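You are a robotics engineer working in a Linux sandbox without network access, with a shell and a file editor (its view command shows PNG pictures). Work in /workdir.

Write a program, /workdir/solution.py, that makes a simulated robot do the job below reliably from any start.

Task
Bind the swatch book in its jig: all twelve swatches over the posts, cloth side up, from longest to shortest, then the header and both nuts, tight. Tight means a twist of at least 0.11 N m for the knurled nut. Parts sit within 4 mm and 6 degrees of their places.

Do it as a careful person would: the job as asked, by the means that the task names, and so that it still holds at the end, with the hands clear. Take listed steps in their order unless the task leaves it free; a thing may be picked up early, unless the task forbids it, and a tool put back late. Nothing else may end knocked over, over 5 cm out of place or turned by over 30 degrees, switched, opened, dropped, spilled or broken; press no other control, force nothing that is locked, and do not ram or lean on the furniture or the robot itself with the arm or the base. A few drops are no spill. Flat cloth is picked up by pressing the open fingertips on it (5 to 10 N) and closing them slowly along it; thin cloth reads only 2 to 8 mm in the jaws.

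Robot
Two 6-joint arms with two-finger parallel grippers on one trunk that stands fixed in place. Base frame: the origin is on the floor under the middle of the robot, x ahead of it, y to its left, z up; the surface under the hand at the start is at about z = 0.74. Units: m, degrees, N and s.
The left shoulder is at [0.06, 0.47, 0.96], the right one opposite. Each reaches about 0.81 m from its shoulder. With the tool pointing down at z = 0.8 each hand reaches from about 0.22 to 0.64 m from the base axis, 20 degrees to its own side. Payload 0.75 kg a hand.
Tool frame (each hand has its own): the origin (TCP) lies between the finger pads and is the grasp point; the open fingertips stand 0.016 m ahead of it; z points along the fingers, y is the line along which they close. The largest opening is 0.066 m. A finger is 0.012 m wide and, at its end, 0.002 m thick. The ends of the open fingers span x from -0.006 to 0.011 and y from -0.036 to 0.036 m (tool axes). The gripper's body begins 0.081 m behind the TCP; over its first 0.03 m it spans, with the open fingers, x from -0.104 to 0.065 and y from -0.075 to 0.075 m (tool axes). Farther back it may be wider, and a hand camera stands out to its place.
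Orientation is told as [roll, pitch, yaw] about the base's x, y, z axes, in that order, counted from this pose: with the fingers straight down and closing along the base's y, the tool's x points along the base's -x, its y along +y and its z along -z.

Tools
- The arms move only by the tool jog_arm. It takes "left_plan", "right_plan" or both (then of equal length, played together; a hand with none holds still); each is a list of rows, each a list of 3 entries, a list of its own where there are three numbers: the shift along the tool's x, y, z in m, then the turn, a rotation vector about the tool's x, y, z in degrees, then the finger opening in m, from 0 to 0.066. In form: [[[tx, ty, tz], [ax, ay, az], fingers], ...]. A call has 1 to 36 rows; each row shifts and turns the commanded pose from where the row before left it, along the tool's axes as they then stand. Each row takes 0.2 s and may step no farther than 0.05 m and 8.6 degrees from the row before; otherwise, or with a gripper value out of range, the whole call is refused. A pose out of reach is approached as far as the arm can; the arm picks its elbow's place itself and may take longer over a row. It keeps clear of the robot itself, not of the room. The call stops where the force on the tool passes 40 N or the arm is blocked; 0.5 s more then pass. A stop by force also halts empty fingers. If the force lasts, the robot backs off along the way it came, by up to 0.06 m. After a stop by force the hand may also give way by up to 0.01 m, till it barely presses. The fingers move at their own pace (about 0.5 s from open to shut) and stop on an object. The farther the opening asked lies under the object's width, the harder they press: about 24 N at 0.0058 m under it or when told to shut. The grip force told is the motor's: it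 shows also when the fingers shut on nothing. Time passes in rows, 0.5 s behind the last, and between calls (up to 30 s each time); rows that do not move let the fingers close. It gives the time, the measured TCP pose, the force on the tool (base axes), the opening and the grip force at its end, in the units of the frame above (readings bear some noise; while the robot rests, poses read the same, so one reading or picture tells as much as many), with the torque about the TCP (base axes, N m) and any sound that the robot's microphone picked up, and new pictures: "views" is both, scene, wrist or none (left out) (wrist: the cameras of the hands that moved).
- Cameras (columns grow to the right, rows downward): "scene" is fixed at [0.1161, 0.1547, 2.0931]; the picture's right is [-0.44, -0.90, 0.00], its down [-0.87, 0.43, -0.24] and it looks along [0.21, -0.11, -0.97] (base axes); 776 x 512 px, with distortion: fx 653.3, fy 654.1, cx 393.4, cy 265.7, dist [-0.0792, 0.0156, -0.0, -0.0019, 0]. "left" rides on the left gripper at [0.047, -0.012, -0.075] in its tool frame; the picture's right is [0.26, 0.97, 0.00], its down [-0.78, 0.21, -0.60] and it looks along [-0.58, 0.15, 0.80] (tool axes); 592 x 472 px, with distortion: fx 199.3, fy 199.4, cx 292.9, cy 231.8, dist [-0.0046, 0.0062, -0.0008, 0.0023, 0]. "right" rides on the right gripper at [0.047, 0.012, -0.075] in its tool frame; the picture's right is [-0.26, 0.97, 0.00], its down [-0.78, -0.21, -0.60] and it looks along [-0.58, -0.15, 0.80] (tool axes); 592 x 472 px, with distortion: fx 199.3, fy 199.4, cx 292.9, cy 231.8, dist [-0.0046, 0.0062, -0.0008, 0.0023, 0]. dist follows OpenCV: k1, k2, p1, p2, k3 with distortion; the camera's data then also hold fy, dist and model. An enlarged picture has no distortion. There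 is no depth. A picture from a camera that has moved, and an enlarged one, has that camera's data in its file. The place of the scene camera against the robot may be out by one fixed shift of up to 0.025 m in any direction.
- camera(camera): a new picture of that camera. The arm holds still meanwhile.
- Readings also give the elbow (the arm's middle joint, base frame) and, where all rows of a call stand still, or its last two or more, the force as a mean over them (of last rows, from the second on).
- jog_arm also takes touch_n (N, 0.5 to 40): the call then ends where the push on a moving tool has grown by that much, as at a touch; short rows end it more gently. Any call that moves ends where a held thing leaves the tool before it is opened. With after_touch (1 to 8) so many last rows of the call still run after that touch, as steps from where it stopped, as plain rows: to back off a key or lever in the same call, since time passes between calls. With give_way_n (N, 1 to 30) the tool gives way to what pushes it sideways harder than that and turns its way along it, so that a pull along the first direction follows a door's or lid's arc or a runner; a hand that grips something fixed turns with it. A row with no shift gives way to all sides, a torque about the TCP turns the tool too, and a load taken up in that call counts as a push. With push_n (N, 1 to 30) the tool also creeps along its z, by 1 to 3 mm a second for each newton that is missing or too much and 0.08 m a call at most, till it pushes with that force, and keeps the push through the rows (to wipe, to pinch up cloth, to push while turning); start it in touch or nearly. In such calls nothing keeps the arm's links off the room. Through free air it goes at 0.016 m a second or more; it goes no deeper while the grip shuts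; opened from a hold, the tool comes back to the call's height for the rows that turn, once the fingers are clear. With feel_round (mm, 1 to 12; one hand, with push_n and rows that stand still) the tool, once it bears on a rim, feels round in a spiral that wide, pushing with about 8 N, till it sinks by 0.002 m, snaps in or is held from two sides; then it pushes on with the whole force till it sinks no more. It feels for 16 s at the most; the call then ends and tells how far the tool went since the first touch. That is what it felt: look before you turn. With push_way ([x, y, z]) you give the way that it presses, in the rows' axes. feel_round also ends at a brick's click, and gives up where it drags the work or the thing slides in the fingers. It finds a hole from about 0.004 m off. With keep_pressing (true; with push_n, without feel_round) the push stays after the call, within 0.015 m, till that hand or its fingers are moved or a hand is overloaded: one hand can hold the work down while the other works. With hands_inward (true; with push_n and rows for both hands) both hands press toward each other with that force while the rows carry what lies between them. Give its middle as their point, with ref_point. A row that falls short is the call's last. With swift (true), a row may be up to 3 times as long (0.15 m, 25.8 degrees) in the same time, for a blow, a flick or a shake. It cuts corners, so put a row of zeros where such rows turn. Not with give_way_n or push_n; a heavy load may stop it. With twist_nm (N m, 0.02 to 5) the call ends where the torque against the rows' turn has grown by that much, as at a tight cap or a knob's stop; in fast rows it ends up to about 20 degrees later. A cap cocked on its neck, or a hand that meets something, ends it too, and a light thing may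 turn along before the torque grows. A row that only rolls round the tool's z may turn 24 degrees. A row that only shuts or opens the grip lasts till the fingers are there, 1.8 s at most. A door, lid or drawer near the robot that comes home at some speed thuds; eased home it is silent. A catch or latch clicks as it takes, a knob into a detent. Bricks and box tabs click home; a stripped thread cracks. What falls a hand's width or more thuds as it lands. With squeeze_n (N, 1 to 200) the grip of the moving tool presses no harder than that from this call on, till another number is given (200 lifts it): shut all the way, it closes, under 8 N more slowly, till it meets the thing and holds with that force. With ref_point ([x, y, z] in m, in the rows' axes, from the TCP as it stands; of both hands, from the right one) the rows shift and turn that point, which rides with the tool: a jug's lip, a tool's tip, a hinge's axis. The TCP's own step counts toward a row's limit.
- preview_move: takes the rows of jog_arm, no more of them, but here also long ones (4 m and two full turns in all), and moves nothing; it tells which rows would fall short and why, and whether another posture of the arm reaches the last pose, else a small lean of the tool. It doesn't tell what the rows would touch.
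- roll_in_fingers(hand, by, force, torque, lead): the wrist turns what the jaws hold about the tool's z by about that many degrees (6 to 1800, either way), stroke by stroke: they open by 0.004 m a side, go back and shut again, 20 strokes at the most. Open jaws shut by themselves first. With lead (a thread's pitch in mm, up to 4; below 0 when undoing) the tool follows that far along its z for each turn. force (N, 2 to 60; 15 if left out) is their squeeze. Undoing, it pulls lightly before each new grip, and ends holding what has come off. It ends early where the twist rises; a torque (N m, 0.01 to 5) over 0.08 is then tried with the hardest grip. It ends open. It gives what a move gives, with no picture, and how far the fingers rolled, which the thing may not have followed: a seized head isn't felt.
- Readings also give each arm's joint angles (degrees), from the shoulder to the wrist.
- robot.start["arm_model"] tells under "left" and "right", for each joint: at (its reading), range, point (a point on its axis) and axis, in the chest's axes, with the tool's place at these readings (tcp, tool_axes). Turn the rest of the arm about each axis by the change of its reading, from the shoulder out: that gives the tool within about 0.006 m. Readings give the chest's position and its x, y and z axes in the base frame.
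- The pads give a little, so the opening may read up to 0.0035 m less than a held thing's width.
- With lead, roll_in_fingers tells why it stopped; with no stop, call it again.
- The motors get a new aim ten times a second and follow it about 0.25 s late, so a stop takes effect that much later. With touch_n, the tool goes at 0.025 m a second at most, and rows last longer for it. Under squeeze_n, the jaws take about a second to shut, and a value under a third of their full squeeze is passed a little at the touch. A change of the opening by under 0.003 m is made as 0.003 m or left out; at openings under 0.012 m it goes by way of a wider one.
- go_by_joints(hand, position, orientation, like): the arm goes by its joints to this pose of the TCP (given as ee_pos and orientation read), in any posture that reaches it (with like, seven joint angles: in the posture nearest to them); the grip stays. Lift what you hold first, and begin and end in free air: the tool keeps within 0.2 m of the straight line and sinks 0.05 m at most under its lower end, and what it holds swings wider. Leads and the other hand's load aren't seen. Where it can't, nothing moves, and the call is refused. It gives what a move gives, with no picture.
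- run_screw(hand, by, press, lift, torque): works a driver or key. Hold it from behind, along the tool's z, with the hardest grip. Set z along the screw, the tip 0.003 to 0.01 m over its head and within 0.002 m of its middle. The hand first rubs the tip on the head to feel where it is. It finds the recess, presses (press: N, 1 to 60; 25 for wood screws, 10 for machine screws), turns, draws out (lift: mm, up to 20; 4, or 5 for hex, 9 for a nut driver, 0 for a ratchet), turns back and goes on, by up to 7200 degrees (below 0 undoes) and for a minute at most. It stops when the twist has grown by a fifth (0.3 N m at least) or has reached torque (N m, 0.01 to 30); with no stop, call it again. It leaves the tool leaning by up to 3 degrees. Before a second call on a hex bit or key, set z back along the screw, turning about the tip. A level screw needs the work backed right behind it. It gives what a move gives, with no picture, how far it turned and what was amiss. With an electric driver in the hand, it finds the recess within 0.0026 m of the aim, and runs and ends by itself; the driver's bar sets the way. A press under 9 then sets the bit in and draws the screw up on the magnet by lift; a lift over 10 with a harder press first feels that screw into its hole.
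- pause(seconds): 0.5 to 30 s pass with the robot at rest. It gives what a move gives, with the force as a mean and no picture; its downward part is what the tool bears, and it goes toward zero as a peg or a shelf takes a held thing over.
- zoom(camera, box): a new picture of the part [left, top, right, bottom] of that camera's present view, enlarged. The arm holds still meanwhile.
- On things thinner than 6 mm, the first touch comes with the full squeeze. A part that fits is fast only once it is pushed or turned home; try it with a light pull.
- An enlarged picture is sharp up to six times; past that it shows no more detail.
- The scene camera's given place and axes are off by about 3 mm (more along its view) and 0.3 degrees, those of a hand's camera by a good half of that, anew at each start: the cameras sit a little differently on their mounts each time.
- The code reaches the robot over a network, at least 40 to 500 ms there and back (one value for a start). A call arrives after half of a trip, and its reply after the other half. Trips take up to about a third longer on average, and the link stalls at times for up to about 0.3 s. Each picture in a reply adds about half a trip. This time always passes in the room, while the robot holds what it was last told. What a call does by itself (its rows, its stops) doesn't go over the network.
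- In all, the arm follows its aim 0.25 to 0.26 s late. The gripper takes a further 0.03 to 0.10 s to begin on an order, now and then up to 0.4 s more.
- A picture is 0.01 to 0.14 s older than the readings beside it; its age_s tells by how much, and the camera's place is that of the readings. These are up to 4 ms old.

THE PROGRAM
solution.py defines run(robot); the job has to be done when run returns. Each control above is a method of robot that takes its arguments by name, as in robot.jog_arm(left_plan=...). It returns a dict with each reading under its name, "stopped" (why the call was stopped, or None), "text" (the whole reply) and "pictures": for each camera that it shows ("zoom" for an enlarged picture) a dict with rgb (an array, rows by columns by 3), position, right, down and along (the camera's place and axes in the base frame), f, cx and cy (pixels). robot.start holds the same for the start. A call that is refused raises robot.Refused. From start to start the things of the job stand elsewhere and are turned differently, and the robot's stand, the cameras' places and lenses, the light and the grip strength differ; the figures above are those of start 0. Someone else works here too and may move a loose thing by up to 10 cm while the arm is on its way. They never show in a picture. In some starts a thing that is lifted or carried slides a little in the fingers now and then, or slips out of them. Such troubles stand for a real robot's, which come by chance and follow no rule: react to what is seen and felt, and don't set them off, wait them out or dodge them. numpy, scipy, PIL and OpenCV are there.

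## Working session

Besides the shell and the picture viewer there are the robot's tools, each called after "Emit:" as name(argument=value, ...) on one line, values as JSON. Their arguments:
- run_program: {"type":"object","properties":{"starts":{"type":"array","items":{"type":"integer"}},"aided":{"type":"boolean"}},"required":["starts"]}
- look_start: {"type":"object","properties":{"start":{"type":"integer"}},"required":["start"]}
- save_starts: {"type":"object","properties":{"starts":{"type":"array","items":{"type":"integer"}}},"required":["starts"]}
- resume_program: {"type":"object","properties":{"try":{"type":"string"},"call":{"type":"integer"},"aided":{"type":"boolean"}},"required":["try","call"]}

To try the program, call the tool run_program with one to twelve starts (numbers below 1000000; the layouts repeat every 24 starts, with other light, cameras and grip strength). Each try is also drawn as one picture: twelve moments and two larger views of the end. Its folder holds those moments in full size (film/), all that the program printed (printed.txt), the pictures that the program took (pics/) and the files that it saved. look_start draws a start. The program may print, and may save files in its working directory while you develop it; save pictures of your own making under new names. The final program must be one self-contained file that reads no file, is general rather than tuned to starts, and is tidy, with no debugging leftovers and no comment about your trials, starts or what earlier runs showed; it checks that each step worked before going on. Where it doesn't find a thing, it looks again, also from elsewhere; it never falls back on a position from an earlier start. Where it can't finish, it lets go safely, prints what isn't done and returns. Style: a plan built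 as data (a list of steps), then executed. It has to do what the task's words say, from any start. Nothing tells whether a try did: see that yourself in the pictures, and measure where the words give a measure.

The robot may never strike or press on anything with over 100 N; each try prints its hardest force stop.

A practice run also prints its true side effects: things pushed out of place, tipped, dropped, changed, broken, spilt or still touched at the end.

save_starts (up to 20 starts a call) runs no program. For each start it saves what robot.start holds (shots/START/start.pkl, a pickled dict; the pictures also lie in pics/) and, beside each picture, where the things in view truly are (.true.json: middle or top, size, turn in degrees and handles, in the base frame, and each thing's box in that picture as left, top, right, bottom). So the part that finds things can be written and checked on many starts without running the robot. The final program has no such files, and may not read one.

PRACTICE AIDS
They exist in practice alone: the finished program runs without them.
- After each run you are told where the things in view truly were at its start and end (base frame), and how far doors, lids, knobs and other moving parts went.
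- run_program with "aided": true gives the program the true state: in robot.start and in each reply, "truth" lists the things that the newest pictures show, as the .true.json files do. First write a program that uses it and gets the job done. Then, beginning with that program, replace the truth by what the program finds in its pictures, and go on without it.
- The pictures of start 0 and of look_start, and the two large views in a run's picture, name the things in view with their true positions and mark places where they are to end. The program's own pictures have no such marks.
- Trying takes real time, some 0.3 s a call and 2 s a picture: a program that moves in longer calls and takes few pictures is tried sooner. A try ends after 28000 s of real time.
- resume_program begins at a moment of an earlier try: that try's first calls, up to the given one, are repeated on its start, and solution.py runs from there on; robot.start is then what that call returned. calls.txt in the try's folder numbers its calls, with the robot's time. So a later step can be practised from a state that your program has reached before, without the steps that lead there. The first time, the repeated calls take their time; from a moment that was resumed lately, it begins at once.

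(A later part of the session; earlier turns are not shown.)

```bash
cd /workdir; cat src/c_arm.py src/d_parts.py
```

```text
# ---------------------------------------------------------------- an arm

JOINTS = [0, 1, 3, 4, 5, 6]
FINGERTIPS = shift(0.0025, 0, 0.016)          # in the frame of the robot's TCP
TIP_HALF = 0.0049
STRETCH = 0.594                               # farthest use of shoulder to wrist
CALIBRATION_DOUBT = np.r_[np.array([0.7, 1, 1, 3, 3, 3]) * DEG,      # joint offsets
                          [0.02, 0.02, 0.01], [0.4 * DEG] * 3,       # base
                          [0.001, 0.001, 0.002], [0.2 * DEG] * 3,    # hand
                          [1.5 * DEG] * 5]                           # sag for each metre of lever
MOUNT_DOUBT = [0.002] * 3 + [0.25 * DEG] * 3
# A joint sticks till its command is this far ahead, going the negative or the positive way.
LEAD = np.array([[-0.12, -0.3, -0.9, -0.25, -0.35, -0.2], [0.12, -0.3, 0.0, 0.2, 0.25, 0.1]]) * DEG
LEAD_DOUBT = np.array([0.08, 0.35, 0.25, 0.12, 0.15, 0.1]) * DEG
LIFT_LEAD = 3.6 * DEG                         # more for the shoulder going up, for each metre of lever
JITTER = np.array([0.0008] * 3 + [0.12 * DEG] * 3)                   # with which a command is carried out


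def finger_edges(opening):
    edges = []
    for side in (-1, 1):
        near, far = np.array([TIP_HALF, side * opening / 2, 0]), np.array([-TIP_HALF, side * opening / 2, 0])
        inner, outer = np.array([-0.38, side * 0.11, -1]), np.array([0.19, side * 0.47, -1])
        back = near + (0, side * 0.00247, 0)
        edges += [line(near + 0.15 * (far - near), near + 0.85 * (far - near), (0, -side, 0), 10),
                  line(far + 0.002 * inner, far + 0.02 * inner, (0, -side, 0), 12),
                  line(back + 0.002 * outer, back + 0.02 * outer, (1, 0, 0), 12)]
    return np.vstack(edges)


def finger_corners(opening, side):
    y = opening / 2
    corners = [(TIP_HALF, y, 0), (-TIP_HALF, y, 0), (TIP_HALF, y + 0.0025, 0),
               (-0.028, y + 0.0066, -0.06), (0.0163, y + 0.031, -0.06), (0.027, y + 0.0066, -0.06)]
    return np.array(corners) * (1, side, 1)


class Arm:
    """One arm: where its fingertips truly are, and how to get them somewhere in spite of friction."""

    def __init__(self, robot, name):
        self.robot, self.name = robot, name
        self.side = 1 if name == "left" else -1
        model, chest = robot.start["arm_model"][name], np.array(robot.start["chest position"])
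        self.zero = np.array(model["at"])[JOINTS] * DEG
        self.limits = np.array(model["range"])[JOINTS] * DEG
        self.points = np.array(model["point"])[JOINTS] + chest
        self.axes = unit(np.array(model["axis"])[JOINTS])
        self.home = frame(Rotation.from_matrix(np.array(model["tool_axes"]).T).as_matrix(), model["tcp"] + chest)
        self.wrist = apply(inv(self.home @ FINGERTIPS), self.points[4])
        self.errors = np.zeros(len(CALIBRATION_DOUBT))
        self.lens = View(robot.start["pictures"][name])
        self.told_mount = inv(self.home @ FINGERTIPS) @ self.lens.T
        self.mount = self.told_mount
        self.opening = OPEN
        self.read(robot.start)
        self.command = self.tcp
        self.way = np.zeros(6)
        self.lead, self.lead_doubt = LEAD.ravel().copy(), np.diag(np.tile(LEAD_DOUBT, 2) ** 2)

    # ---- kinematics

    def chain(self, q):
        """The TCP as the motors would tell it, and its Jacobian."""
        R, p, axes, points = np.eye(3), np.zeros(3), [], []
        for axis, point, angle in zip(self.axes, self.points, q - self.zero):
            axes.append(R @ axis)
            points.append(R @ point + p)
            R = R @ turn(axis * angle)
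            p = points[-1] - R @ point
        T = frame(R, p) @ self.home
        return T, np.c_[np.cross(axes, T[:3, 3] - points), axes].T

    def hand(self, q, errors=None):
        """The true pose of the fingertips at these joint readings."""
        e = self.errors if errors is None else errors
        lever = self.chain(q)[1][2]
        sag = [0, e[18] * lever[1] + e[19] * lever[2], e[20] * lever[2], e[21] * lever[3], e[22] * lever[4], 0]
        base = nudge(shift(*self.points[1]), e[6:12]) @ shift(*-self.points[1])
        return nudge(base @ self.chain(q + e[:6] + sag)[0] @ FINGERTIPS, e[12:18])

    def joints_for_tcp(self, T, q):
        for _ in range(30):
            here, J = self.chain(q)
            miss = np.r_[T[:3, 3] - here[:3, 3], turn_of(T @ inv(here))]
            if abs(miss).max() < 2e-6:
                return q
            step = np.linalg.solve(J.T @ J + 1e-7 * np.eye(6), J.T @ miss)
            q = q + step * min(1.0, 0.3 / abs(step).max())
        raise Trouble("a pose is out of reach")

    def joints_for(self, T, q):
        for _ in range(3):
            q = self.joints_for_tcp(T @ inv(self.hand(q)) @ self.chain(q)[0], q)
        return q

    def outstretch(self, T):
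        """The line from the shoulder to the wrist for a pose of the hand."""
        return T[..., :3, :3] @ self.wrist + T[..., :3, 3] - self.points[1] - self.errors[6:9]

    def allowed(self, q):
        margin = np.array([3, 3, 22, 3, 3, 4]) * DEG
        return bool(np.all((q > self.limits[:, 0] + margin) & (q < self.limits[:, 1] - margin)) and q[4] > 8 * DEG)

    def posture(self, T):
        """Joint readings that put the hand there, elbow up; None if there are none."""
        span = self.outstretch(T)
        if np.linalg.norm(span) > STRETCH or np.hypot(*span[:2]) < 0.15:
            return None
        azimuth = np.arctan2(span[1], span[0])
        q = np.array([-self.side * azimuth, 20 * DEG, 90 * DEG, 0, 60 * DEG, -self.side * wrap(azimuth - heading(T))])
        try:
            q = self.joints_for(T, q)
        except Trouble:
            return None
        q[5] = wrap(q[5])
        return q if self.allowed(q) else None

    def pulled_in(self, T, spare=0.002):
        """The pose, drawn toward the shoulder as far as the reach demands."""
        span = self.outstretch(T)
        excess = np.hypot(*span[:2]) - np.sqrt((STRETCH - spare) ** 2 - span[2] ** 2)
        return shift(*(-max(excess, 0) * unit(span[:2]))) @ T

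    # ---- readings

    def read(self, reply):
        self.reply = reply
        R = Rotation.from_euler("xyz", reply[self.name + "_orientation"], degrees=True).as_matrix() @ DOWN
        self.tcp = frame(R, reply[self.name + "_ee_pos"])
        self.width = reply[self.name + "_gripper_width"]
        q = np.array(reply[self.name + "_joint angles"])[JOINTS] * DEG
        here, J = self.chain(q)
        weigh = np.diag([1e4] * 3 + [1e3] * 3) ** 2
        miss = np.r_[self.tcp[:3, 3] - here[:3, 3], turn_of(self.tcp @ inv(here))]
        self.q = q + np.linalg.solve(J.T @ weigh @ J + 1e6 * np.eye(6), J.T @ weigh @ miss)

    @property
    def pose(self):
        return self.hand(self.q) @ inv(self.chain(self.q)[0]) @ self.tcp

    def look(self, points=None, T=np.eye(4)):
        """A picture from the hand's camera; enlarged around the points, if any are given."""
        if points is None:
            view = View(self.robot.camera(camera=self.name)["pictures"][self.name])
        else:
            self.lens.T = self.pose @ self.mount
            view = enlarged(self.robot, self.name, self.lens, apply(T, points))
        told = view.T @ inv(self.told_mount) @ inv(FINGERTIPS)
        view.hand = self.hand(self.q) @ inv(self.chain(self.q)[0]) @ told
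        view.T = view.hand @ self.mount
        for side in (-1, 1):
            view.cover(finger_corners(self.width, side), view.hand, margin=2 + view.focal[0] / 200)
        return view

    # ---- motion

    def swing_to(self, T):
        """A free move by the joints, which also makes the commanded pose known."""
        q = self.posture(T)
        if q is None:
            raise Trouble("a pose is out of reach")
        goal = self.chain(q + self.lead_at(q, np.zeros(6))[0])[0]
        angles = Rotation.from_matrix(goal[:3, :3] @ DOWN).as_euler("xyz", degrees=True)
        self.read(self.robot.go_by_joints(hand=self.name, position=goal[:3, 3].tolist(), orientation=angles.tolist(),
                                          like=np.insert(q / DEG, 2, 0).tolist()))
        self.command, self.way = goal, np.zeros(6)

    def leg(self, A, B, q, step):
        """Joint readings, a row apart, that take the hand from A to B with the wrist on a straight line."""
        start, end = apply(A, self.wrist), apply(B, self.wrist)
        yaw = wrap(heading(B) - heading(A))
        for spin in (yaw, yaw - np.sign(yaw) * 2 * np.pi):
            rest = turn_of(inv(A) @ level(0, 0, 0, -spin) @ B)
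            count = int(np.ceil(max(np.linalg.norm(B[:3, 3] - A[:3, 3]) / step, np.linalg.norm(end - start) / step,
                                    np.hypot(spin, np.linalg.norm(rest)) / min(7 * DEG, step * 6), 1)))
            path = [q]
            for t in np.arange(1, count + 1) / count:
                R = turn((0, 0, t * spin)) @ A[:3, :3] @ turn(t * rest)
                path.append(self.joints_for(frame(R, start + t * (end - start) - R @ self.wrist), path[-1]))
            if all(self.allowed(p) for p in path[-1:]) and max(abs(p[5]) for p in path) < self.limits[5, 1]:
                return path[1:]
        raise Trouble("the joints do not allow a move")

    def move(self, *poses, step=0.03, free=True):
        """Takes the hand through the poses; free says that nothing should hold it back."""
        path, last = [], self.pose
        for T in poses:
            path += self.leg(last, T, path[-1] if path else self.q, step)
            last = T
        self.follow(path, free)

    def lead_at(self, q, way):
        """How far the command has to be ahead of the joints, and how that rests on what was learnt."""
        share = np.c_[np.diag(1 - way), np.diag(1 + way)] / 2
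        lead = share @ self.lead
        lead[1] += share[1, 1] * LIFT_LEAD * self.chain(q)[1][2, 1]
        return lead, share

    def follow(self, path, free=True):
        """Plays joint readings as rows, each led by the lag that friction and sag will cause."""
        stuck_at, before, way, aims = self.q, self.q, np.zeros(6), []
        for q in path:
            moving = abs(q - stuck_at) > 0.04 * DEG
            way, stuck_at = np.where(moving, np.sign(q - stuck_at), way), np.where(moving, q, stuck_at)
            aims.append(q + self.lead_at(q, way)[0])
        self.play([self.chain(q)[0] for q in aims])
        self.way = np.where(way == 0, self.way, way)
        if free:
            self.learn(aims[-1] - self.q, way, self.q - before, len(path) > 1)

    def learn(self, lag, way, travel, surely_moved):
        """Updates the leads from the joints that slid, or that should have and did not."""
        drift = np.tile(LEAD_DOUBT, 2) * (0.12 + 0.6 * abs(travel[1:5]).max())
        self.lead_doubt += np.diag(drift ** 2)
        expected, share = self.lead_at(self.q, way)
        surprise = lag - expected
        telling = (way != 0) & (surely_moved | (way * travel > 0.05 * DEG) | (way * surprise > 0))
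        spread = inv(self.chain(self.q)[1]) * JITTER
        noise = (spread @ spread.T + np.diag(LEAD_DOUBT / 4) ** 2)[np.ix_(telling, telling)]
        share = share[telling]
        gain = self.lead_doubt @ share.T @ inv(share @ self.lead_doubt @ share.T + noise)
        self.lead += gain @ surprise[telling]
        self.lead_doubt -= gain @ share @ self.lead_doubt

    def play(self, commands, **options):
        rows = []
        for T in commands:
            d = gap(self.command, T)
            count = int(max(np.linalg.norm(d[:3]) / 0.048, np.linalg.norm(d[3:]) / (8.4 * DEG))) + 1
            for k in range(count):
                d = gap(self.command, T) / (count - k)
                rows.append([d[:3].tolist(), (d[3:] / DEG).tolist(), self.opening])
                self.command = nudge(self.command, d)
        for first in range(0, len(rows), 36):
            self.read(self.robot.jog_arm(**{self.name + "_plan": rows[first:first + 36]}, **options))
            if self.reply["stopped"] or "out of reach" in self.reply["text"]:
                self.command = self.tcp
                raise Trouble("the arm was stopped: %s" % (self.reply["stopped"] or "out of reach"))

    def grip(self, opening, **options):
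        self.opening = opening
        self.play([self.command], **options)

    def creep(self, T, point=(0, 0, 0), free=True):
        """A short move that brings a point riding with the hand to where it is at this pose.

        The hand rather leans a little than turn back a stiff joint, which would land less exactly.
        """
        weigh = 1 / np.array([0.0002, 0.0002, 0.0005, 1.0 * DEG, 1.0 * DEG, 0.2 * DEG])
        ease = np.array([5, 1, 1, 5, 5, 5]) * DEG
        for _ in range(3):
            q = self.q
            for _ in range(2):
                here, (tcp, J) = self.hand(q) @ inv(self.hand(self.q)) @ self.pose, self.chain(q + self.errors[:6])
                J[:3] += np.cross(J[3:].T, apply(inv(here @ inv(FINGERTIPS)), apply(here, point)) @ tcp[:3, :3].T).T
                miss = np.r_[apply(T, point) - apply(here, point), turn_of(T @ inv(here))]
                q = q + np.linalg.lstsq(np.r_[weigh[:, None] * J, np.diag(1 / ease)], np.r_[weigh * miss, (self.q - q) / ease], rcond=None)[0]
            slight = ((q - self.q) * self.way < 0) & (abs(q - self.q) < np.array([0, 0.2, 0.5, 0, 0, 0]) * DEG)
            ease = np.where(slight, 1e-6, ease)
        count = int(np.linalg.norm(apply(T, point) - apply(self.pose, point)) / 0.005) + 1
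        self.follow([self.q + (q - self.q) * (k + 1) / count for k in range(count)], free)

    def miss(self, T, point=(0, 0, 0)):
        return apply(self.pose, point) - apply(T, point)

    def settle(self, T, point=(0, 0, 0), across=0.001, height=0.002, tries=5):
        """Creeps till the point is at its place; tells whether it got there."""
        for attempt in range(tries + 1):
            miss = self.miss(T, point)
            askew = abs(turn_of(self.pose @ inv(T))[2]) * HOLE_Y
            note("   settle", attempt, mm(miss), mm(askew))
            if np.hypot(*miss[:2]) + askew < across and abs(miss[2]) < height:
                return True
            if attempt < tries:
                self.creep(T, point)
        return False


def enlarged(robot, camera, whole, points):
    """An enlarged picture of the part of a camera's view that holds the points."""
    uv = whole.project(points)
    size = np.array([whole.width, whole.height], float)
    low, high = np.clip(uv.min(0), 0, size), np.clip(uv.max(0), 0, size)
    half = size / 2 * np.clip(((high - low) / size).max(), 1 / 6, 0.98)
    middle = np.clip((low + high) / 2, half, size - half)
    box = [int(v) for v in np.r_[middle - half, middle + half]]
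    return View(robot.zoom(camera=camera, box=box)["pictures"]["zoom"])


# ---------------------------------------------------------------- the parts and how they look

@dataclass(eq=False)
class Part:
    kind: str                 # "swatch", "header" or "nut"
    name: str
    length: float
    thick: float
    T: np.ndarray = None      # where it was last seen, None if that is not known
    placed: bool = False

    def corners(self, grow=0.0):
        if self.kind == "nut":
            outline = arc((0, 0, 0), NUT_RADIUS + grow, 12)[:, :2]
        else:
            outline = [(x, y) for x in (HEAD + grow, HEAD - self.length - grow) for y in (-WIDTH / 2 - grow, WIDTH / 2 + grow)]
        return np.array([(x, y, z) for x, y in outline for z in (0, -self.thick)])

    def middle(self):
        return np.array([0 if self.kind == "nut" else HEAD - self.length / 2, 0, 0])


def box_outline(eye, front, back, half, drop, sides="fblr", spacing=0.003):
    """Edges of a flat box; those that face the eye are taken lower by drop."""
    edges = []
    for name, a, b, outward in (("f", (front, -half), (front, half), (1, 0, 0)), ("b", (back, -half), (back, half), (-1, 0, 0)),
                                ("l", (back, half), (front, half), (0, 1, 0)), ("r", (back, -half), (front, -half), (0, -1, 0))):
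        if name in sides:
            a, b = np.r_[a, 0], np.r_[b, 0]
            lower, inset = UP * drop * (np.dot(eye - a, outward) > 0), 0.002 * unit(b - a)
            count = int(np.clip(np.linalg.norm(b - a) / spacing, 6, 30))
            edges.append(line(a + inset - lower, b - inset - lower, outward, count))
    return np.vstack(edges)


def hole_rims(radius):
    return np.vstack([arc((0, y, 0), radius, 12, outward=-1) for y in (-HOLE_Y, HOLE_Y)])


def eye_in(view, T):
    return apply(inv(T), view.T[:3, 3])


def cloth_colour(view, T):
    return view.colour(T, np.linspace(-0.044, -0.018, 9), np.linspace(-0.022, 0.022, 15))


def swatch_edges(view, part, T):
    cloth, tail = likeness(cloth_colour(view, T)), HEAD - part.length

    def groups(pose):
        eye = eye_in(view, pose)
        return [(hole_rims(SWATCH_HOLE), whiteness, 0.0001),
                (box_outline(eye, HEAD, -HEAD, WIDTH / 2, 0, "flr"), whiteness, 0.0001),
                (box_outline(eye, -HEAD, tail, WIDTH / 2, 0, "lr"), cloth, 0.0003),
                (box_outline(eye, -HEAD, tail, WIDTH / 2, 0, "b"), cloth, 0.001)]
    return groups


def header_edges(view, part, T):
    like = likeness(view.colour(T, np.linspace(-0.008, 0.009, 7), np.linspace(-0.013, 0.013, 9)))

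    def groups(pose):
        return [(hole_rims(HEADER_HOLE), like, 0.0001),
                (box_outline(eye_in(view, pose), HEAD, HEAD - part.length, WIDTH / 2, 0), like, 0.0001)]
    return groups


def cylinder_sides(eye, centre, radius, top, bottom, count):
    """The two lines along which an upright cylinder turns away from the eye."""
    to_eye = eye[:2] - centre
    middle, half = np.arctan2(to_eye[1], to_eye[0]), np.arccos(min(radius / np.linalg.norm(to_eye), 1))
    rays = [np.array([np.cos(middle + s * half), np.sin(middle + s * half), 0]) for s in (-1, 1)]
    return np.vstack([line(np.r_[centre, top] + radius * r, np.r_[centre, bottom] + radius * r, r, count) for r in rays]), middle, half


def nut_edges(view, part, T):
    def groups(pose):
        sides, middle, half = cylinder_sides(eye_in(view, pose), np.zeros(2), NUT_RADIUS, -0.001, -NUT_HEIGHT + 0.001, 8)
        return [(arc((0, 0, 0), NUT_RADIUS, 24), any_colour, 0.0002), (sides, any_colour, 0.0002),
                (arc((0, 0, -NUT_HEIGHT), NUT_RADIUS, 10, start=middle - half, span=2 * half), any_colour, 0.0003)]
    return groups


def fit_part(view, part, start, doubt, search, prior=None):
    edges = {"swatch": swatch_edges, "header": header_edges, "nut": nut_edges}[part.kind]
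    return fit_pose(view, edges(view, part, start), start, doubt, search, prior)


def convincing(fit, least=0.6):
    """Whether the first two groups of edges, which tell what the thing is, were both found."""
    return bool(np.all(fit.seen[:2] > 0.35) and np.all(fit.support[:2] > least))


def sight_post(view, tip, reach):
    """How far to the left and up a post appears from this tip, found by its thread; None if it does not show."""
    grain, eye = 0.0001, eye_in(view, tip)
    upright = tip @ frame(turn((0, 90 * DEG, 0)))
    downs, lefts = np.arange(-0.002, 0.025, grain), np.arange(-0.006 - reach, 0.006 + reach, grain)
    values, seen, _ = view.patch(upright, downs, lefts)
    grey = values.mean(2)

    def along_post(img, top, bottom):
        rows = (downs > top) & (downs < bottom)
        return (img * seen)[rows].sum(0) / np.maximum(seen[rows].sum(0), 20)

    def beside(profile, offset):
        return [ndimage.shift(profile, side * offset / grain, order=1) for side in (-1, 1)]
    ripple = ndimage.uniform_filter1d(grey, 10, axis=1)
    ripple = abs(ndimage.gaussian_filter1d(ripple, 1.5, axis=0) - ndimage.uniform_filter1d(ripple, 10, axis=0))
    ripple = ndimage.uniform_filter1d(along_post(np.tanh(ripple / 4), 0.004, 0.01), 45)
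    edge = np.linalg.norm(ndimage.gaussian_filter(values, (8, 1.2, 0), order=(0, 1, 0)), axis=2)
    edge = along_post(np.tanh(edge / 6), 0.003, 0.025)
    radius = POST_RADIUS * np.hypot(*eye[:2]) / abs(eye[0]) - 0.00005
    score = np.sqrt(np.prod(beside(edge, radius), axis=0)) + ripple - np.mean(beside(ripple, 0.0052), axis=0)
    column = np.argmax(score * (abs(lefts) < reach))
    middle = abs(lefts - lefts[column]) < 0.0018
    level_of = ndimage.uniform_filter1d(grey[:, middle].mean(1), 20)
    fall = (np.roll(level_of, 10) - np.roll(level_of, -10)) * ndimage.minimum_filter1d(seen[:, middle].all(1), 30)
    expected = THREAD_LENGTH + POST_RADIUS * eye[2] / np.hypot(*eye[:2])
    row = np.argmax(fall * (abs(downs - expected) < reach))
    note("   post score %.2f fall %.0f" % (score[column], fall[row]))
    return None if score[column] < 0.45 or fall[row] < 6 else (lefts[column], expected - downs[row])


def fit_posts(view, posts, reach=0.004):
    """The pose of the posts' tips near the given one; None unless both show."""
    rows, sighted = list(np.diag(1 / np.array([0.002, 0.003, 0.001]))), [0, 0, 0]
    for y in (-HOLE_Y, HOLE_Y):
        tip = posts @ shift(y=y)
        found, eye = sight_post(view, tip, reach), eye_in(view, tip) + THREAD_LENGTH * UP
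        if found is None:
            return None
        rows += [np.array([-eye[1] / eye[0], 1, 0]) / 0.0001, np.array([-eye[2] / eye[0], 0, 1]) / 0.0003]
        sighted += [found[0] / 0.0001, found[1] / 0.0003]
    offset, strain = np.linalg.lstsq(np.array(rows), sighted, rcond=None)[:2]
    return posts @ shift(*offset) if strain[0] < 40 else None


# ---------------------------------------------------------------- searching a level plane in a picture

CELL = 0.001


def span(middle, half):
    return np.arange(middle - half, middle + half, CELL)


def peaks(score, least, apart, most=400):
    score = np.float32(score)
    found = np.argwhere((score == cv2.dilate(score, np.ones((2 * apart + 1,) * 2))) & (score > least))
    return found[np.argsort(-score[tuple(found.T)])][:most]


def find_heads(view, z, xs, ys):
    """Poses of white heads with two holes; which way each points is left open."""
    values, seen, points = view.patch(shift(z=z), xs, ys)
    white = cv2.GaussianBlur(whiteness(values), (0, 0), 0.8)
    ring = np.min([np.roll(white, (round(6.2 * np.cos(a)), round(6.2 * np.sin(a))), (0, 1)) for a in np.arange(8) * np.pi / 4], axis=0)
    holes = peaks(cv2.GaussianBlur((ring - white) / (ring + 20) * seen * (ring > 70), (0, 0), 0.8), 0.08, 3)
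    places, levels = points[tuple(holes.T)], ring[tuple(holes.T)]
    heads = []
    for i, j in np.argwhere(np.triu(abs(np.linalg.norm(places[:, None] - places, axis=2) - 2 * HOLE_Y) < 0.006)):
        across = places[i] - places[j]
        T = level(*(places[i] + places[j]) / 2, np.arctan2(-across[0], across[1]))
        between, shown, _ = view.patch(T, np.linspace(-0.008, 0.008, 9), np.linspace(-0.012, 0.012, 13))
        if shown.mean() > 0.6 and np.percentile(whiteness(between[shown]), 3) > 0.8 * min(levels[i], levels[j]):
            red, _, blue = np.median(between[shown], axis=0)
            if blue < 1.2 * red:
                heads.append(T)
    return heads


def cloth_length(view, T):
    """The length of a swatch with this head: as far as the first step in colour behind it."""
    xs = -np.arange(0.02, 0.19, CELL / 2)
    values = view.patch(T, xs, np.linspace(-0.025, 0.025, 26))[0]
    values = ndimage.uniform_filter(values, (2, 5, 1))
    step = np.median(np.linalg.norm(values[6:] - values[:-6], axis=2), axis=1)
    first = np.argmax(step > 14 + 2 * np.median(step[:40]))
    return HEAD - xs[3 + first + np.argmax(step[first:first + 6])]


def find_swatches(view, z, xs, ys, depth_doubt):
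    """Pose and length of each swatch that lies cloth side up."""
    found = []
    for head in find_heads(view, z, xs, ys):
        choices = []
        for T in (head, head @ level(0, 0, 0, np.pi)):
            trial = Part("swatch", "", max(cloth_length(view, T), SWATCH_LENGTHS[-1]), SWATCH_THICK)
            fit = fit_part(view, trial, T, [0.03, 0.03, depth_doubt, 0.003, 0.003, 0.1], 0.002)
            choices.append((fit.support[2] + 0.3 * fit.support[3], fit))
        sides, fit = max(choices, key=lambda c: c[0])
        length = cloth_length(view, fit.T)
        if convincing(fit) and sides > 0.5 and length > 0.05 and all(np.linalg.norm(gap(fit.T, T)[:2]) > 0.02 for T, _ in found):
            found.append((fit.T, length))
    return found


def best_rectangle(score, points, length, width, yaws):
    """The pose (of its middle) of the rectangle that stands out most from a band around it."""
    reach = int(np.hypot(length, width) / 2 / CELL) + 8
    x, y = np.mgrid[-reach:reach + 1, -reach:reach + 1] * CELL
    best = (-np.inf, None)
    for yaw in yaws:
        out = np.maximum(abs(x * np.cos(yaw) + y * np.sin(yaw)) - length / 2, abs(y * np.cos(yaw) - x * np.sin(yaw)) - width / 2)
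        inside, band = out < 0, (out > 0) & (out < 0.006)
        match = cv2.filter2D(np.float32(score), -1, np.float32(inside / inside.sum() - band / band.sum()), borderType=cv2.BORDER_CONSTANT)
        at = np.unravel_index(np.argmax(match), match.shape)
        if match[at] > best[0]:
            best = (match[at], level(*points[at], yaw))
    return best


def navy(ratio):
    """How much a colour, given as its ratio to the table's, is that of the book's covers."""
    red, green, blue = np.moveaxis(ratio, -1, 0)
    tint = (blue - red) / (blue + red + 0.05)
    return np.clip((tint - 0.08) / 0.1, 0, 1) * (tint < 0.5) * (green > 0.25) * (green < 1.2) * (green < 0.9 * blue) * (green > red)


def find_header(view, part, table, z, xs, ys, depth_doubt):
    values, seen, points = view.patch(shift(z=z), xs, ys)
    match, T = best_rectangle(navy(values / table) * seen, points, part.length, WIDTH, np.arange(0, 180, 7.5) * DEG)
    if match < 0.35:
        return None

    def lettering(pose):
        return np.percentile(view.patch(pose, span(-0.018, 0.006), span(0, 0.013))[0][..., 0], 90)
    T = max((T @ level(0, 0, 0, yaw) @ shift(*-part.middle()) for yaw in (0, np.pi)), key=lettering)
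    fit = fit_part(view, part, T, [0.03, 0.03, depth_doubt, 0.003, 0.003, 0.1], 0.003)
    return fit.T if convincing(fit, 0.5) else None


def find_nuts(view, table, z, xs, ys, depth_doubt, most):
    values, seen, points = view.patch(shift(z=z), xs, ys)
    red, green, blue = np.moveaxis(values / table, -1, 0)
    brass = np.maximum(np.clip(((green - blue) / (green + blue + 0.05) - 0.12) / 0.15, 0, 1) * (red > 0.7 * green) * (green > 0.7),
                       np.clip((green - 1.55) / 0.2, 0, 1)) * seen
    radius = np.hypot(*np.mgrid[-15:16, -15:16]) * CELL
    top, ring = radius < NUT_RADIUS - CELL, (radius > NUT_RADIUS + CELL) & (radius < 0.015)
    score = cv2.filter2D(np.float32(brass), -1, np.float32(top / top.sum() - ring / ring.sum()))
    nuts, nut = [], Part("nut", "", 2 * NUT_RADIUS, NUT_HEIGHT)
    for at in peaks(score, 0.45, 8, most + 6):
        fit = fit_part(view, nut, level(*points[tuple(at)]), [0.03, 0.03, depth_doubt, 1e-4, 1e-4, 1e-4], 0.002)
        if fit.support[0] > 0.7:
            nuts.append(fit.T)
    return nuts[:most]
```

```bash
cd /workdir; cat src/e_survey.py src/f_calibrate.py src/g_route.py
```

```text
# ---------------------------------------------------------------- the table, seen from above

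XS, YS = np.arange(0.12, 0.9, CELL), np.arange(-0.48, 0.64, CELL)
CARD_SLOPE = 2.0


def overhead_view(robot):
    """One sharp picture of the work area, as the scene camera would take it looking straight down."""
    whole, plane = View(robot.camera(camera="scene")["pictures"]["scene"]), shift(z=RIBS)
    base, seen, _ = whole.patch(plane, XS, YS)
    total = np.float32(seen[..., None]) * 1e-3
    img = base * total
    for x in (0.32, 0.62):
        for y in (-0.27, 0.07, 0.41):
            corners = [(x + i * 0.19, y + j * 0.21, TABLE) for i in (-1, 1) for j in (-1, 1)]
            tile, shown, _ = enlarged(robot, "scene", whole, np.array(corners)).patch(plane, XS, YS)
            both = np.float32(shown & seen)[..., None]
            exposure = (cv2.blur(base * both, (61, 61)) + 0.1) / (cv2.blur(tile * both, (61, 61)) + 0.1)
            share = cv2.distanceTransform(np.uint8(shown), cv2.DIST_L1, 3)[..., None]
            img, total = img + tile * exposure * share, total + share
    x, y, z = whole.T[:3, 3]
    return View(dict(rgb=img / (total + 1e-9), f=(z - RIBS) / CELL, cx=(y - YS[0]) / CELL, cy=(x - XS[0]) / CELL,
                     position=(x, y, z), right=(0, 1, 0), down=(1, 0, 0), along=-UP))


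def like_table(ratio, slack=1.0):
    red, green, blue = np.moveaxis(np.log(ratio + 0.01), -1, 0)
    return (abs(red - green) < 0.09 * slack) & (abs(blue - green) < 0.13 * slack) & (green > -0.6) & (green < 0.35)


def table_colour(view):
    colours = view.patch(shift(z=TABLE), span(0.52, 0.25)[::4], span(0.07, 0.42)[::4])[0].reshape(-1, 3)
    colour = np.median(colours, axis=0)
    for slack in (2, 1):
        colour = np.median(colours[like_table(colours / colour, slack)], axis=0)
    return colour


def find_card(view, table):
    """The outline of the leaning instruction card and the two ends of its foot; None if there is none."""
    values, _, points = view.patch(shift(z=TABLE), XS, YS)
    pale = cv2.morphologyEx(np.uint8((values / table)[..., 2] > 1.55), cv2.MORPH_CLOSE, np.ones((4, 4)))
    labels, _ = ndimage.label(pale)
    areas = np.bincount(labels.ravel())[1:] * CELL ** 2
    if areas.max(initial=0) < 0.012:
        return None
    hull = cv2.convexHull(np.float32(points[labels == 1 + np.argmax(areas)][:, :2]))
    hull = cv2.approxPolyDP(hull, 0.004, True)[:, 0].astype(float)
    ends = max(zip(hull, np.roll(hull, 1, axis=0)), key=lambda e: abs(e[0][1] - e[1][1]) - 2 * (e[0][0] + e[1][0]))
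    return np.c_[hull, np.full(len(hull), TABLE)], sorted(ends, key=lambda p: p[1])


def find_posts(view, table):
    """The pose of the posts' tips, from the back of the book in its jig."""
    values, seen, points = view.patch(shift(z=BACK_TOP), XS, YS)
    match, T = best_rectangle(navy(values / table) * seen, points, BACK_LENGTH, BACK_WIDTH, np.arange(-15, 16, 3) * DEG)
    if match < 0.6:
        return None
    like = likeness(view.colour(T, span(0, 0.05), span(0, 0.02)))
    fit = fit_pose(view, lambda pose: [(box_outline(UP, BACK_LENGTH / 2, -BACK_LENGTH / 2, BACK_WIDTH / 2, 0), like, 0.0003)],
                   T, [0.01, 0.01, 1e-4, 1e-4, 1e-4, 0.05], 0.003)
    return fit.T @ shift(POSTS_AHEAD, 0, POST_TOP - BACK_TOP)


def jig_corners():
    """In the frame of the posts' tips."""
    return np.array([(x - POSTS_AHEAD, y, z - POST_TOP) for x in (-0.114, 0.114) for y in (-0.055, 0.055) for z in (TABLE, RIBS)])


def post_corners(y, grow=0.0):
    return np.array([(i * (POST_RADIUS + grow), y + j * (POST_RADIUS + grow), z)
                     for i in (-1, 1) for j in (-1, 1) for z in (grow, BACK_TOP - POST_TOP)])


class Table:
    """What lies where, and how high things stand."""

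    def __init__(self, robot):
        self.robot = robot
        self.swatches = [Part("swatch", "swatch %d" % (i + 1), length, SWATCH_THICK) for i, length in enumerate(SWATCH_LENGTHS)]
        self.header = Part("header", "the header", HEADER_LENGTH, HEADER_THICK)
        self.nuts = [Part("nut", "nut %d" % (i + 1), 2 * NUT_RADIUS, NUT_HEIGHT) for i in range(2)]
        self.parts = self.swatches + [self.header] + self.nuts
        self.posts = self.card = self.top = self.fixed = None
        self.slots = []           # the middles of the places where swatches lay on ribs
        self.lift = None          # what has to be added to the told height of the scene camera

    def swatch_of(self, length):
        return min(self.swatches, key=lambda part: abs(part.length - length))

    def survey(self):
        """Finds the loose parts anew; the arms have to be out of the way."""
        view = overhead_view(self.robot)
        colour = table_colour(view)
        if self.lift is None:
            lengths = [length for _, length in find_swatches(view, RIBS + SWATCH_THICK, XS, YS, 1e-4)]
            if len(lengths) < 4:
                raise Trouble("the swatches are not to be seen")
            true = sum(self.swatch_of(length).length for length in lengths)
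            self.lift = (true / sum(lengths) - 1) * (view.T[2, 3] - RIBS)
        view.T[2, 3] += self.lift
        self.card = find_card(view, colour)
        if self.card:
            view.cover(self.card[0])
        for part in self.parts:
            part.T = part.T if part.placed else None
        for T, length in find_swatches(view, RIBS + SWATCH_THICK, XS, YS, 1e-4):
            part = self.swatch_of(length)
            if not part.placed:
                part.T = T
                view.cover(part.corners(0.002), T)
        if self.posts is None:
            self.posts = find_posts(view, colour)
        if self.posts is None:
            raise Trouble("the jig is not to be seen")
        for body in (jig_corners(), post_corners(-HOLE_Y, 0.002), post_corners(HOLE_Y, 0.002)):
            view.cover(body, self.posts)
        if not self.header.placed:
            self.header.T = find_header(view, self.header, colour, TABLE + HEADER_THICK, XS, YS, 1e-4)
        loose = [nut for nut in self.nuts if not nut.placed]
        for nut, T in zip(loose, find_nuts(view, colour, TABLE + NUT_HEIGHT, XS, YS, 1e-4, len(loose))):
            nut.T = T
        self.map_heights(view, colour)
        return view

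    def map_heights(self, view, colour):
        view.covered[:] = 0
        for part in self.parts:
            if part.T is not None and part.T[2, 3] - part.thick < TABLE + 0.004:
                view.cover(part.corners(0.003), part.T)
        for y in (-HOLE_Y, HOLE_Y):
            view.cover(post_corners(y, 0.002), self.posts)
        values, seen, _ = view.patch(shift(z=TABLE), XS, YS)
        bare = like_table(cv2.GaussianBlur(values, (0, 0), 0.8) / colour) | (~seen & (values.sum(2) > 0))
        labels, _ = ndimage.label(cv2.medianBlur(np.uint8(bare), 5))
        bare = labels == 1 + np.argmax(np.bincount(labels.ravel())[1:])
        self.top = cv2.fillConvexPoly(np.zeros(bare.shape, np.uint8), cv2.convexHull(cv2.findNonZero(np.uint8(bare))), 1)
        self.top = cv2.erode(self.top, np.ones((7, 7)))
        self.fixed = np.float32(np.where(bare | (self.top == 0), TABLE, RIBS))
        raise_to(self.fixed, apply(self.posts, jig_corners()))
        for y in (-HOLE_Y, HOLE_Y):
            raise_to(self.fixed, apply(self.posts, post_corners(y)))
        if self.card:
            right, left = self.card[1]
            along = unit(left - right)
            x, y = np.meshgrid(XS - right[0], YS - right[1], indexing="ij")
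            sideways, behind = x * along[0] + y * along[1], x * along[1] - y * along[0]
            beside = (sideways < -0.01) | (sideways > np.linalg.norm(left - right) + 0.01)
            self.fixed = np.maximum(self.fixed, np.float32(np.where(beside | (behind < 0), TABLE, RIBS + CARD_SLOPE * behind)))

    def heights(self, without=None):
        heights = self.fixed.copy()
        for part in self.parts:
            if part.T is not None and part is not without:
                raise_to(heights, apply(part.T, part.corners()))
        return heights


def cells(points):
    return (np.clip(((points[..., 0] - XS[0]) / CELL).round().astype(int), 0, len(XS) - 1),
            np.clip(((points[..., 1] - YS[0]) / CELL).round().astype(int), 0, len(YS) - 1))


def raise_to(heights, corners):
    """Enters a convex body in a height map."""
    inside = cv2.fillConvexPoly(np.zeros(heights.shape, np.uint8), cv2.convexHull(np.int32(cells(corners)[::-1]).T.copy()), 1) > 0
    heights[inside] = np.maximum(heights[inside], corners[:, 2].max())


# ---------------------------------------------------------------- where a hand truly is

TRAVEL = 0.875                # height of the fingertips on the way from place to place


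def park_pose(arm):
    return shift(0.02, arm.side * 0.22, 0.92) @ pointing(0, -arm.side * 90 * DEG)


def raised(T, z):
    return shift(z=max(z - T[2, 3], 0)) @ T


def travel(arm, T):
    """Up, across and down."""
    arm.move(arm.pulled_in(raised(arm.pose, TRAVEL)), arm.pulled_in(raised(T, TRAVEL)), T)


def fit_fingers(arm, view):
    """The place of the camera on the hand, from the fingers in its picture, and how sure that is."""
    covered, view.covered = view.covered, np.zeros_like(view.covered)
    edges = finger_edges(arm.width)
    fit = fit_pose(view, lambda pose: [(edges, darkness, 0.0)], view.T @ inv(arm.mount), MOUNT_DOUBT, 0.003,
                   view.T @ inv(arm.told_mount))
    view.covered = covered
    return gap(view.T @ inv(arm.told_mount), fit.T), fit.support[0]


def match_heads(view, swatches, slack):
    """Pairs the heads in a picture with known swatches, allowing for one common shift."""
    x, y = view.T[:2, 3] + 0.1 * view.T[:2, 2]
    heads = find_heads(view, RIBS + SWATCH_THICK, span(x, 0.25), span(y, 0.25))
    if not heads:
        return []
    offsets = np.array([[T[:2, 3] - part.T[:2, 3] for part in swatches] for T in heads])
    shifts = [d for d in offsets.reshape(-1, 2) if np.linalg.norm(d) < slack] + [np.zeros(2)]
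    common = max(shifts, key=lambda d: np.exp(-((offsets - d) ** 2).sum(2) / 0.02 ** 2).sum() - np.linalg.norm(d) / 0.1)
    pairs = []
    for i, j in np.argwhere(np.linalg.norm(offsets - common, axis=2) < 0.025):
        T = heads[i] @ level(0, 0, 0, 0 if heads[i][:3, 0] @ swatches[j].T[:3, 0] > 0 else np.pi)
        fit = fit_part(view, swatches[j], T, [0.02, 0.02, 0.02, slack, slack, 0.1], 0.002)
        if convincing(fit):
            pairs.append((swatches[j], fit.T))
    return pairs


def calibrate(arm, table):
    """Learns the arm's errors from pictures of the swatches, taken with the hand in several postures."""
    swatches = [part for part in table.swatches if part.T is not None and not part.placed]
    own = sorted(swatches, key=lambda part: -arm.side * part.T[1, 3])[:6]
    board, posts = np.mean([part.T[:2, 3] for part in own], axis=0), table.posts[:2, 3]
    holes = np.array([(0, -HOLE_Y, 0), (0, HOLE_Y, 0)])
    sightings, mounts = [], []

    def misses(scaled):
        rows = [scaled]
        for q, told, known, rays in sightings:
            local = apply(inv(arm.hand(q, scaled * CALIBRATION_DOUBT) @ told @ arm.mount), known)
            rows.append((local - rays * np.linalg.norm(local, axis=1)[:, None]).ravel() / 0.001)
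        return np.concatenate(rows)

    for place, z, lean, yaw in [(board - (0.03, 0), 0.92, 0, 0), (board, 0.88, 0, -50), (board + (0.06, 0), 0.88, 30, 0),
                                (board - (0.1, 0), 0.88, -10, 25), (board - (0.08, 0.1 * arm.side), 0.88, 25, -80),
                                (posts - (0.16, 0), 0.88, 0, 60), (posts - (0.05, 0), 0.88, 30, 0),
                                (posts, 0.88, 20, -50), (posts - (0.06, 0), 0.88, 10, 10)]:
        arm.move(arm.pulled_in(shift(*place, z) @ pointing(lean * DEG, arm.side * yaw * DEG), 0.01))
        view = arm.look()
        mounts.append(fit_fingers(arm, view))
        best = sorted(mounts, key=lambda m: -m[1])[:max(len(mounts) * 2 // 3, 1)]
        arm.mount = inv(nudge(inv(arm.told_mount), np.median([m[0] for m in best], axis=0)))
        pairs = match_heads(view, swatches, 0.025 if len(sightings) > 1 else 0.06)
        if len(pairs) >= 2:
            sightings.append((arm.q, inv(arm.hand(arm.q)) @ view.hand, np.vstack([apply(part.T, holes) for part, _ in pairs]),
                              unit(np.vstack([apply(inv(view.T) @ T, holes) for _, T in pairs]))))
            result = least_squares(misses, arm.errors / CALIBRATION_DOUBT, loss="soft_l1", f_scale=2)
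            arm.errors = result.x * CALIBRATION_DOUBT
        note("cal", arm.name, len(pairs), "fingers %.2f" % mounts[-1][1], mm(mounts[-1][0][:3]),
             "before", mm(np.mean([gap(p.T, T)[:3] for p, T in pairs], axis=0)) if pairs else None, "rms %.2f" % np.std(result.fun[23:]) if sightings else "")
    note("errors", np.round(arm.errors[:6] / DEG, 2), mm(arm.errors[6:9]), np.round(arm.errors[9:12] / DEG, 2), mm(arm.errors[12:15]), np.round(arm.errors[15:] / DEG, 2))
    if len(sightings) < 4 or np.median(abs(result.fun[len(CALIBRATION_DOUBT):])) > 1.5:
        raise Trouble("the %s hand could not be located" % arm.name)


# ---------------------------------------------------------------- which hand takes a part, and how

HOVER = 0.028                 # above a grasp, from where the part is looked at
RELAY_COST = 2.5


@dataclass
class Leg:
    """One carry: an arm, the pose of its hand in the part's frame, and where the part is set down on the way."""
    arm: Arm
    grasp: np.ndarray
    cost: float
    stop: np.ndarray = None


def finger_points(opening):
    depth = np.r_[0:0.03:0.003, 0.03:0.1:0.008]
    rims = [np.c_[x * (TIP_HALF + 0.38 * depth), side * (opening / 2 + y + slope * depth), -depth]
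            for side in (-1, 1) for x, y, slope in ((-1, 0, 0.11), (1, 0, 0.11), (-0.6, 0.0025, 0.47), (0.6, 0.0025, 0.47))]
    return np.vstack(rims)


def body_points():
    body = np.mgrid[-0.106:0.064:13j, -0.075:0.075:11j, -0.16:-0.097:2j].reshape(3, -1).T
    camera = np.mgrid[0.03:0.064:3j, -0.036:0.036:5j, -0.09:-0.076:2j].reshape(3, -1).T
    return np.vstack([body, camera])


class Room:
    """The heights around a part, widened by what the fingers and the hand's body have to keep off."""

    def __init__(self, table, part):
        self.heights = table.heights(without=part)
        self.near = cv2.dilate(self.heights, np.ones((4, 4)))
        self.wide = cv2.dilate(self.heights, np.ones((19, 19)))
        self.fingers, self.body = finger_points(opening_for(part)), body_points()

    def admits(self, T, fingers=True):
        tips, body = apply(T, self.fingers), apply(T, self.body)
        return bool(np.all(body[:, 2] > self.wide[cells(body)] + 0.006)
                    and (not fingers or np.all(tips[:, 2] > self.near[cells(tips)] - 0.0025)))


def opening_for(part):
    return 0.028 if part.kind == "nut" else OPEN


def grasps_of(part):
    """Grasps across a flat part's width, with the fingers' lower corners level with its underside."""
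    balance = -part.middle()[0]
    for behind in (balance, balance - 0.02, balance + 0.02):
        if 0.008 < behind < part.length - HEAD - 0.008:
            for lean in np.arange(-30, 41, 5) * DEG:
                depth = part.thick - TIP_HALF * abs(np.sin(lean))
                yield shift(-behind, 0, -depth) @ pointing(lean), (lean / (32 * DEG)) ** 2 + 20 * abs(behind - balance)


def strain(arm, T, rise):
    """What it costs to work with the hand here and that much higher; infinite beyond its reach."""
    span = arm.outstretch(T)
    stretch = np.maximum(np.linalg.norm(span, axis=-1), np.linalg.norm(span + rise * UP, axis=-1))
    return np.where(stretch > STRETCH - 0.002, np.inf, (np.maximum(stretch - 0.55, 0) / 0.04) ** 2)


def workable(arm, room, T, fingers=True):
    return room.admits(T, fingers) and arm.posture(T) is not None


def stack_top(table):
    return BACK_TOP + sum(part.thick for part in table.parts if part.placed and part.kind != "nut")


def final_legs(arms, table, room, part):
    """The grasps with which a flat part can be brought down over the posts."""
    seat = shift(z=stack_top(table) + part.thick + 0.004 - POST_TOP) @ table.posts
    legs = [Leg(arm, G, cost + strain(arm, seat @ G, POST_TOP + part.thick + 0.012 - seat[2, 3]))
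            for arm in arms for G, cost in grasps_of(part)]
    return [leg for leg in legs if leg.cost < np.inf and workable(leg.arm, room, seat @ leg.grasp, fingers=False)]


def free_stops(table, room, part):
    """Places where a part can be set down: on bare table, or on the ribs that another swatch has left."""
    x0, x1, half = HEAD - part.length, HEAD, WIDTH / 2
    if part.kind == "nut":
        x0, x1, half = -NUT_RADIUS, NUT_RADIUS, NUT_RADIUS
    outline = np.array([(x, y, 0) for x in np.linspace(x0, x1, int(part.length / 0.008) + 2) for y in np.linspace(-half, half, 7)])
    core = part.middle() + 0.55 * (outline - part.middle())
    crowded = cv2.dilate(room.heights, np.ones((13, 13)))
    middles = np.mgrid[0.2:0.62:0.008, -0.25:0.35:0.015, 0:1:1j].reshape(3, -1).T
    for yaw in [0] if part.kind == "nut" else np.arange(-180, 180, 15) * DEG:
        T = level(0, 0, TABLE + part.thick, yaw) @ shift(*-part.middle())
        free = np.all(crowded[cells(middles[:, None] + apply(T, outline))] < TABLE + 0.001, axis=1)
        for middle in middles[free][np.all(table.top[cells(middles[free][:, None] + apply(T, core))], axis=1)]:
            yield shift(*middle) @ T
    for middle in table.slots if part.kind == "swatch" else []:
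        for yaw in np.array([0, -15, 15, 180, 165, 195]) * DEG:
            T = middle @ level(0, 0, 0, yaw) @ shift(*-part.middle())
            if np.all(crowded[cells(apply(T, outline))] < RIBS + 0.0015):
                yield T


def route(arms, table, part):
    """The first leg of the best way to the posts: straight there, or to a stop from which a hand gets there."""
    room = Room(table, part)
    finals = final_legs(arms, table, room, part)
    firsts = [Leg(arm, G, cost + strain(arm, part.T @ G, 0.012)) for arm in arms for G, cost in grasps_of(part)]
    firsts = [leg for leg in firsts if leg.cost < np.inf and workable(leg.arm, room, part.T @ leg.grasp)]
    direct = [Leg(leg.arm, leg.grasp, leg.cost + strain(leg.arm, part.T @ leg.grasp, 0.012)) for leg in finals]
    direct = [leg for leg in direct if leg.cost < np.inf and workable(leg.arm, room, part.T @ leg.grasp)]
    best = min(direct, key=lambda leg: leg.cost, default=Leg(None, None, np.inf))
    if firsts and finals and best.cost > RELAY_COST:
        stops = np.array(list(free_stops(table, room, part))).reshape(-1, 4, 4)
        put, take = (np.array([leg.cost + strain(leg.arm, stops @ leg.grasp, 0.012) for leg in legs]) for legs in (firsts, finals))
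        totals = RELAY_COST + put.min(0) + take.min(0)
        for k in np.argsort(totals):
            if totals[k] >= best.cost:
                break
            chosen = [next((i for i in np.argsort(costs[:, k]) if costs[i, k] < np.inf
                            and workable(legs[i].arm, room, stops[k] @ legs[i].grasp)), None)
                      for legs, costs in ((firsts, put), (finals, take))]
            if None not in chosen and RELAY_COST + put[chosen[0], k] + take[chosen[1], k] < best.cost:
                first = firsts[chosen[0]]
                best = Leg(first.arm, first.grasp, RELAY_COST + put[chosen[0], k] + take[chosen[1], k], stops[k])
                best.then = finals[chosen[1]]
    if best.arm is None:
        raise Trouble("no hand can bring %s to the posts" % part.name)
    return best
```

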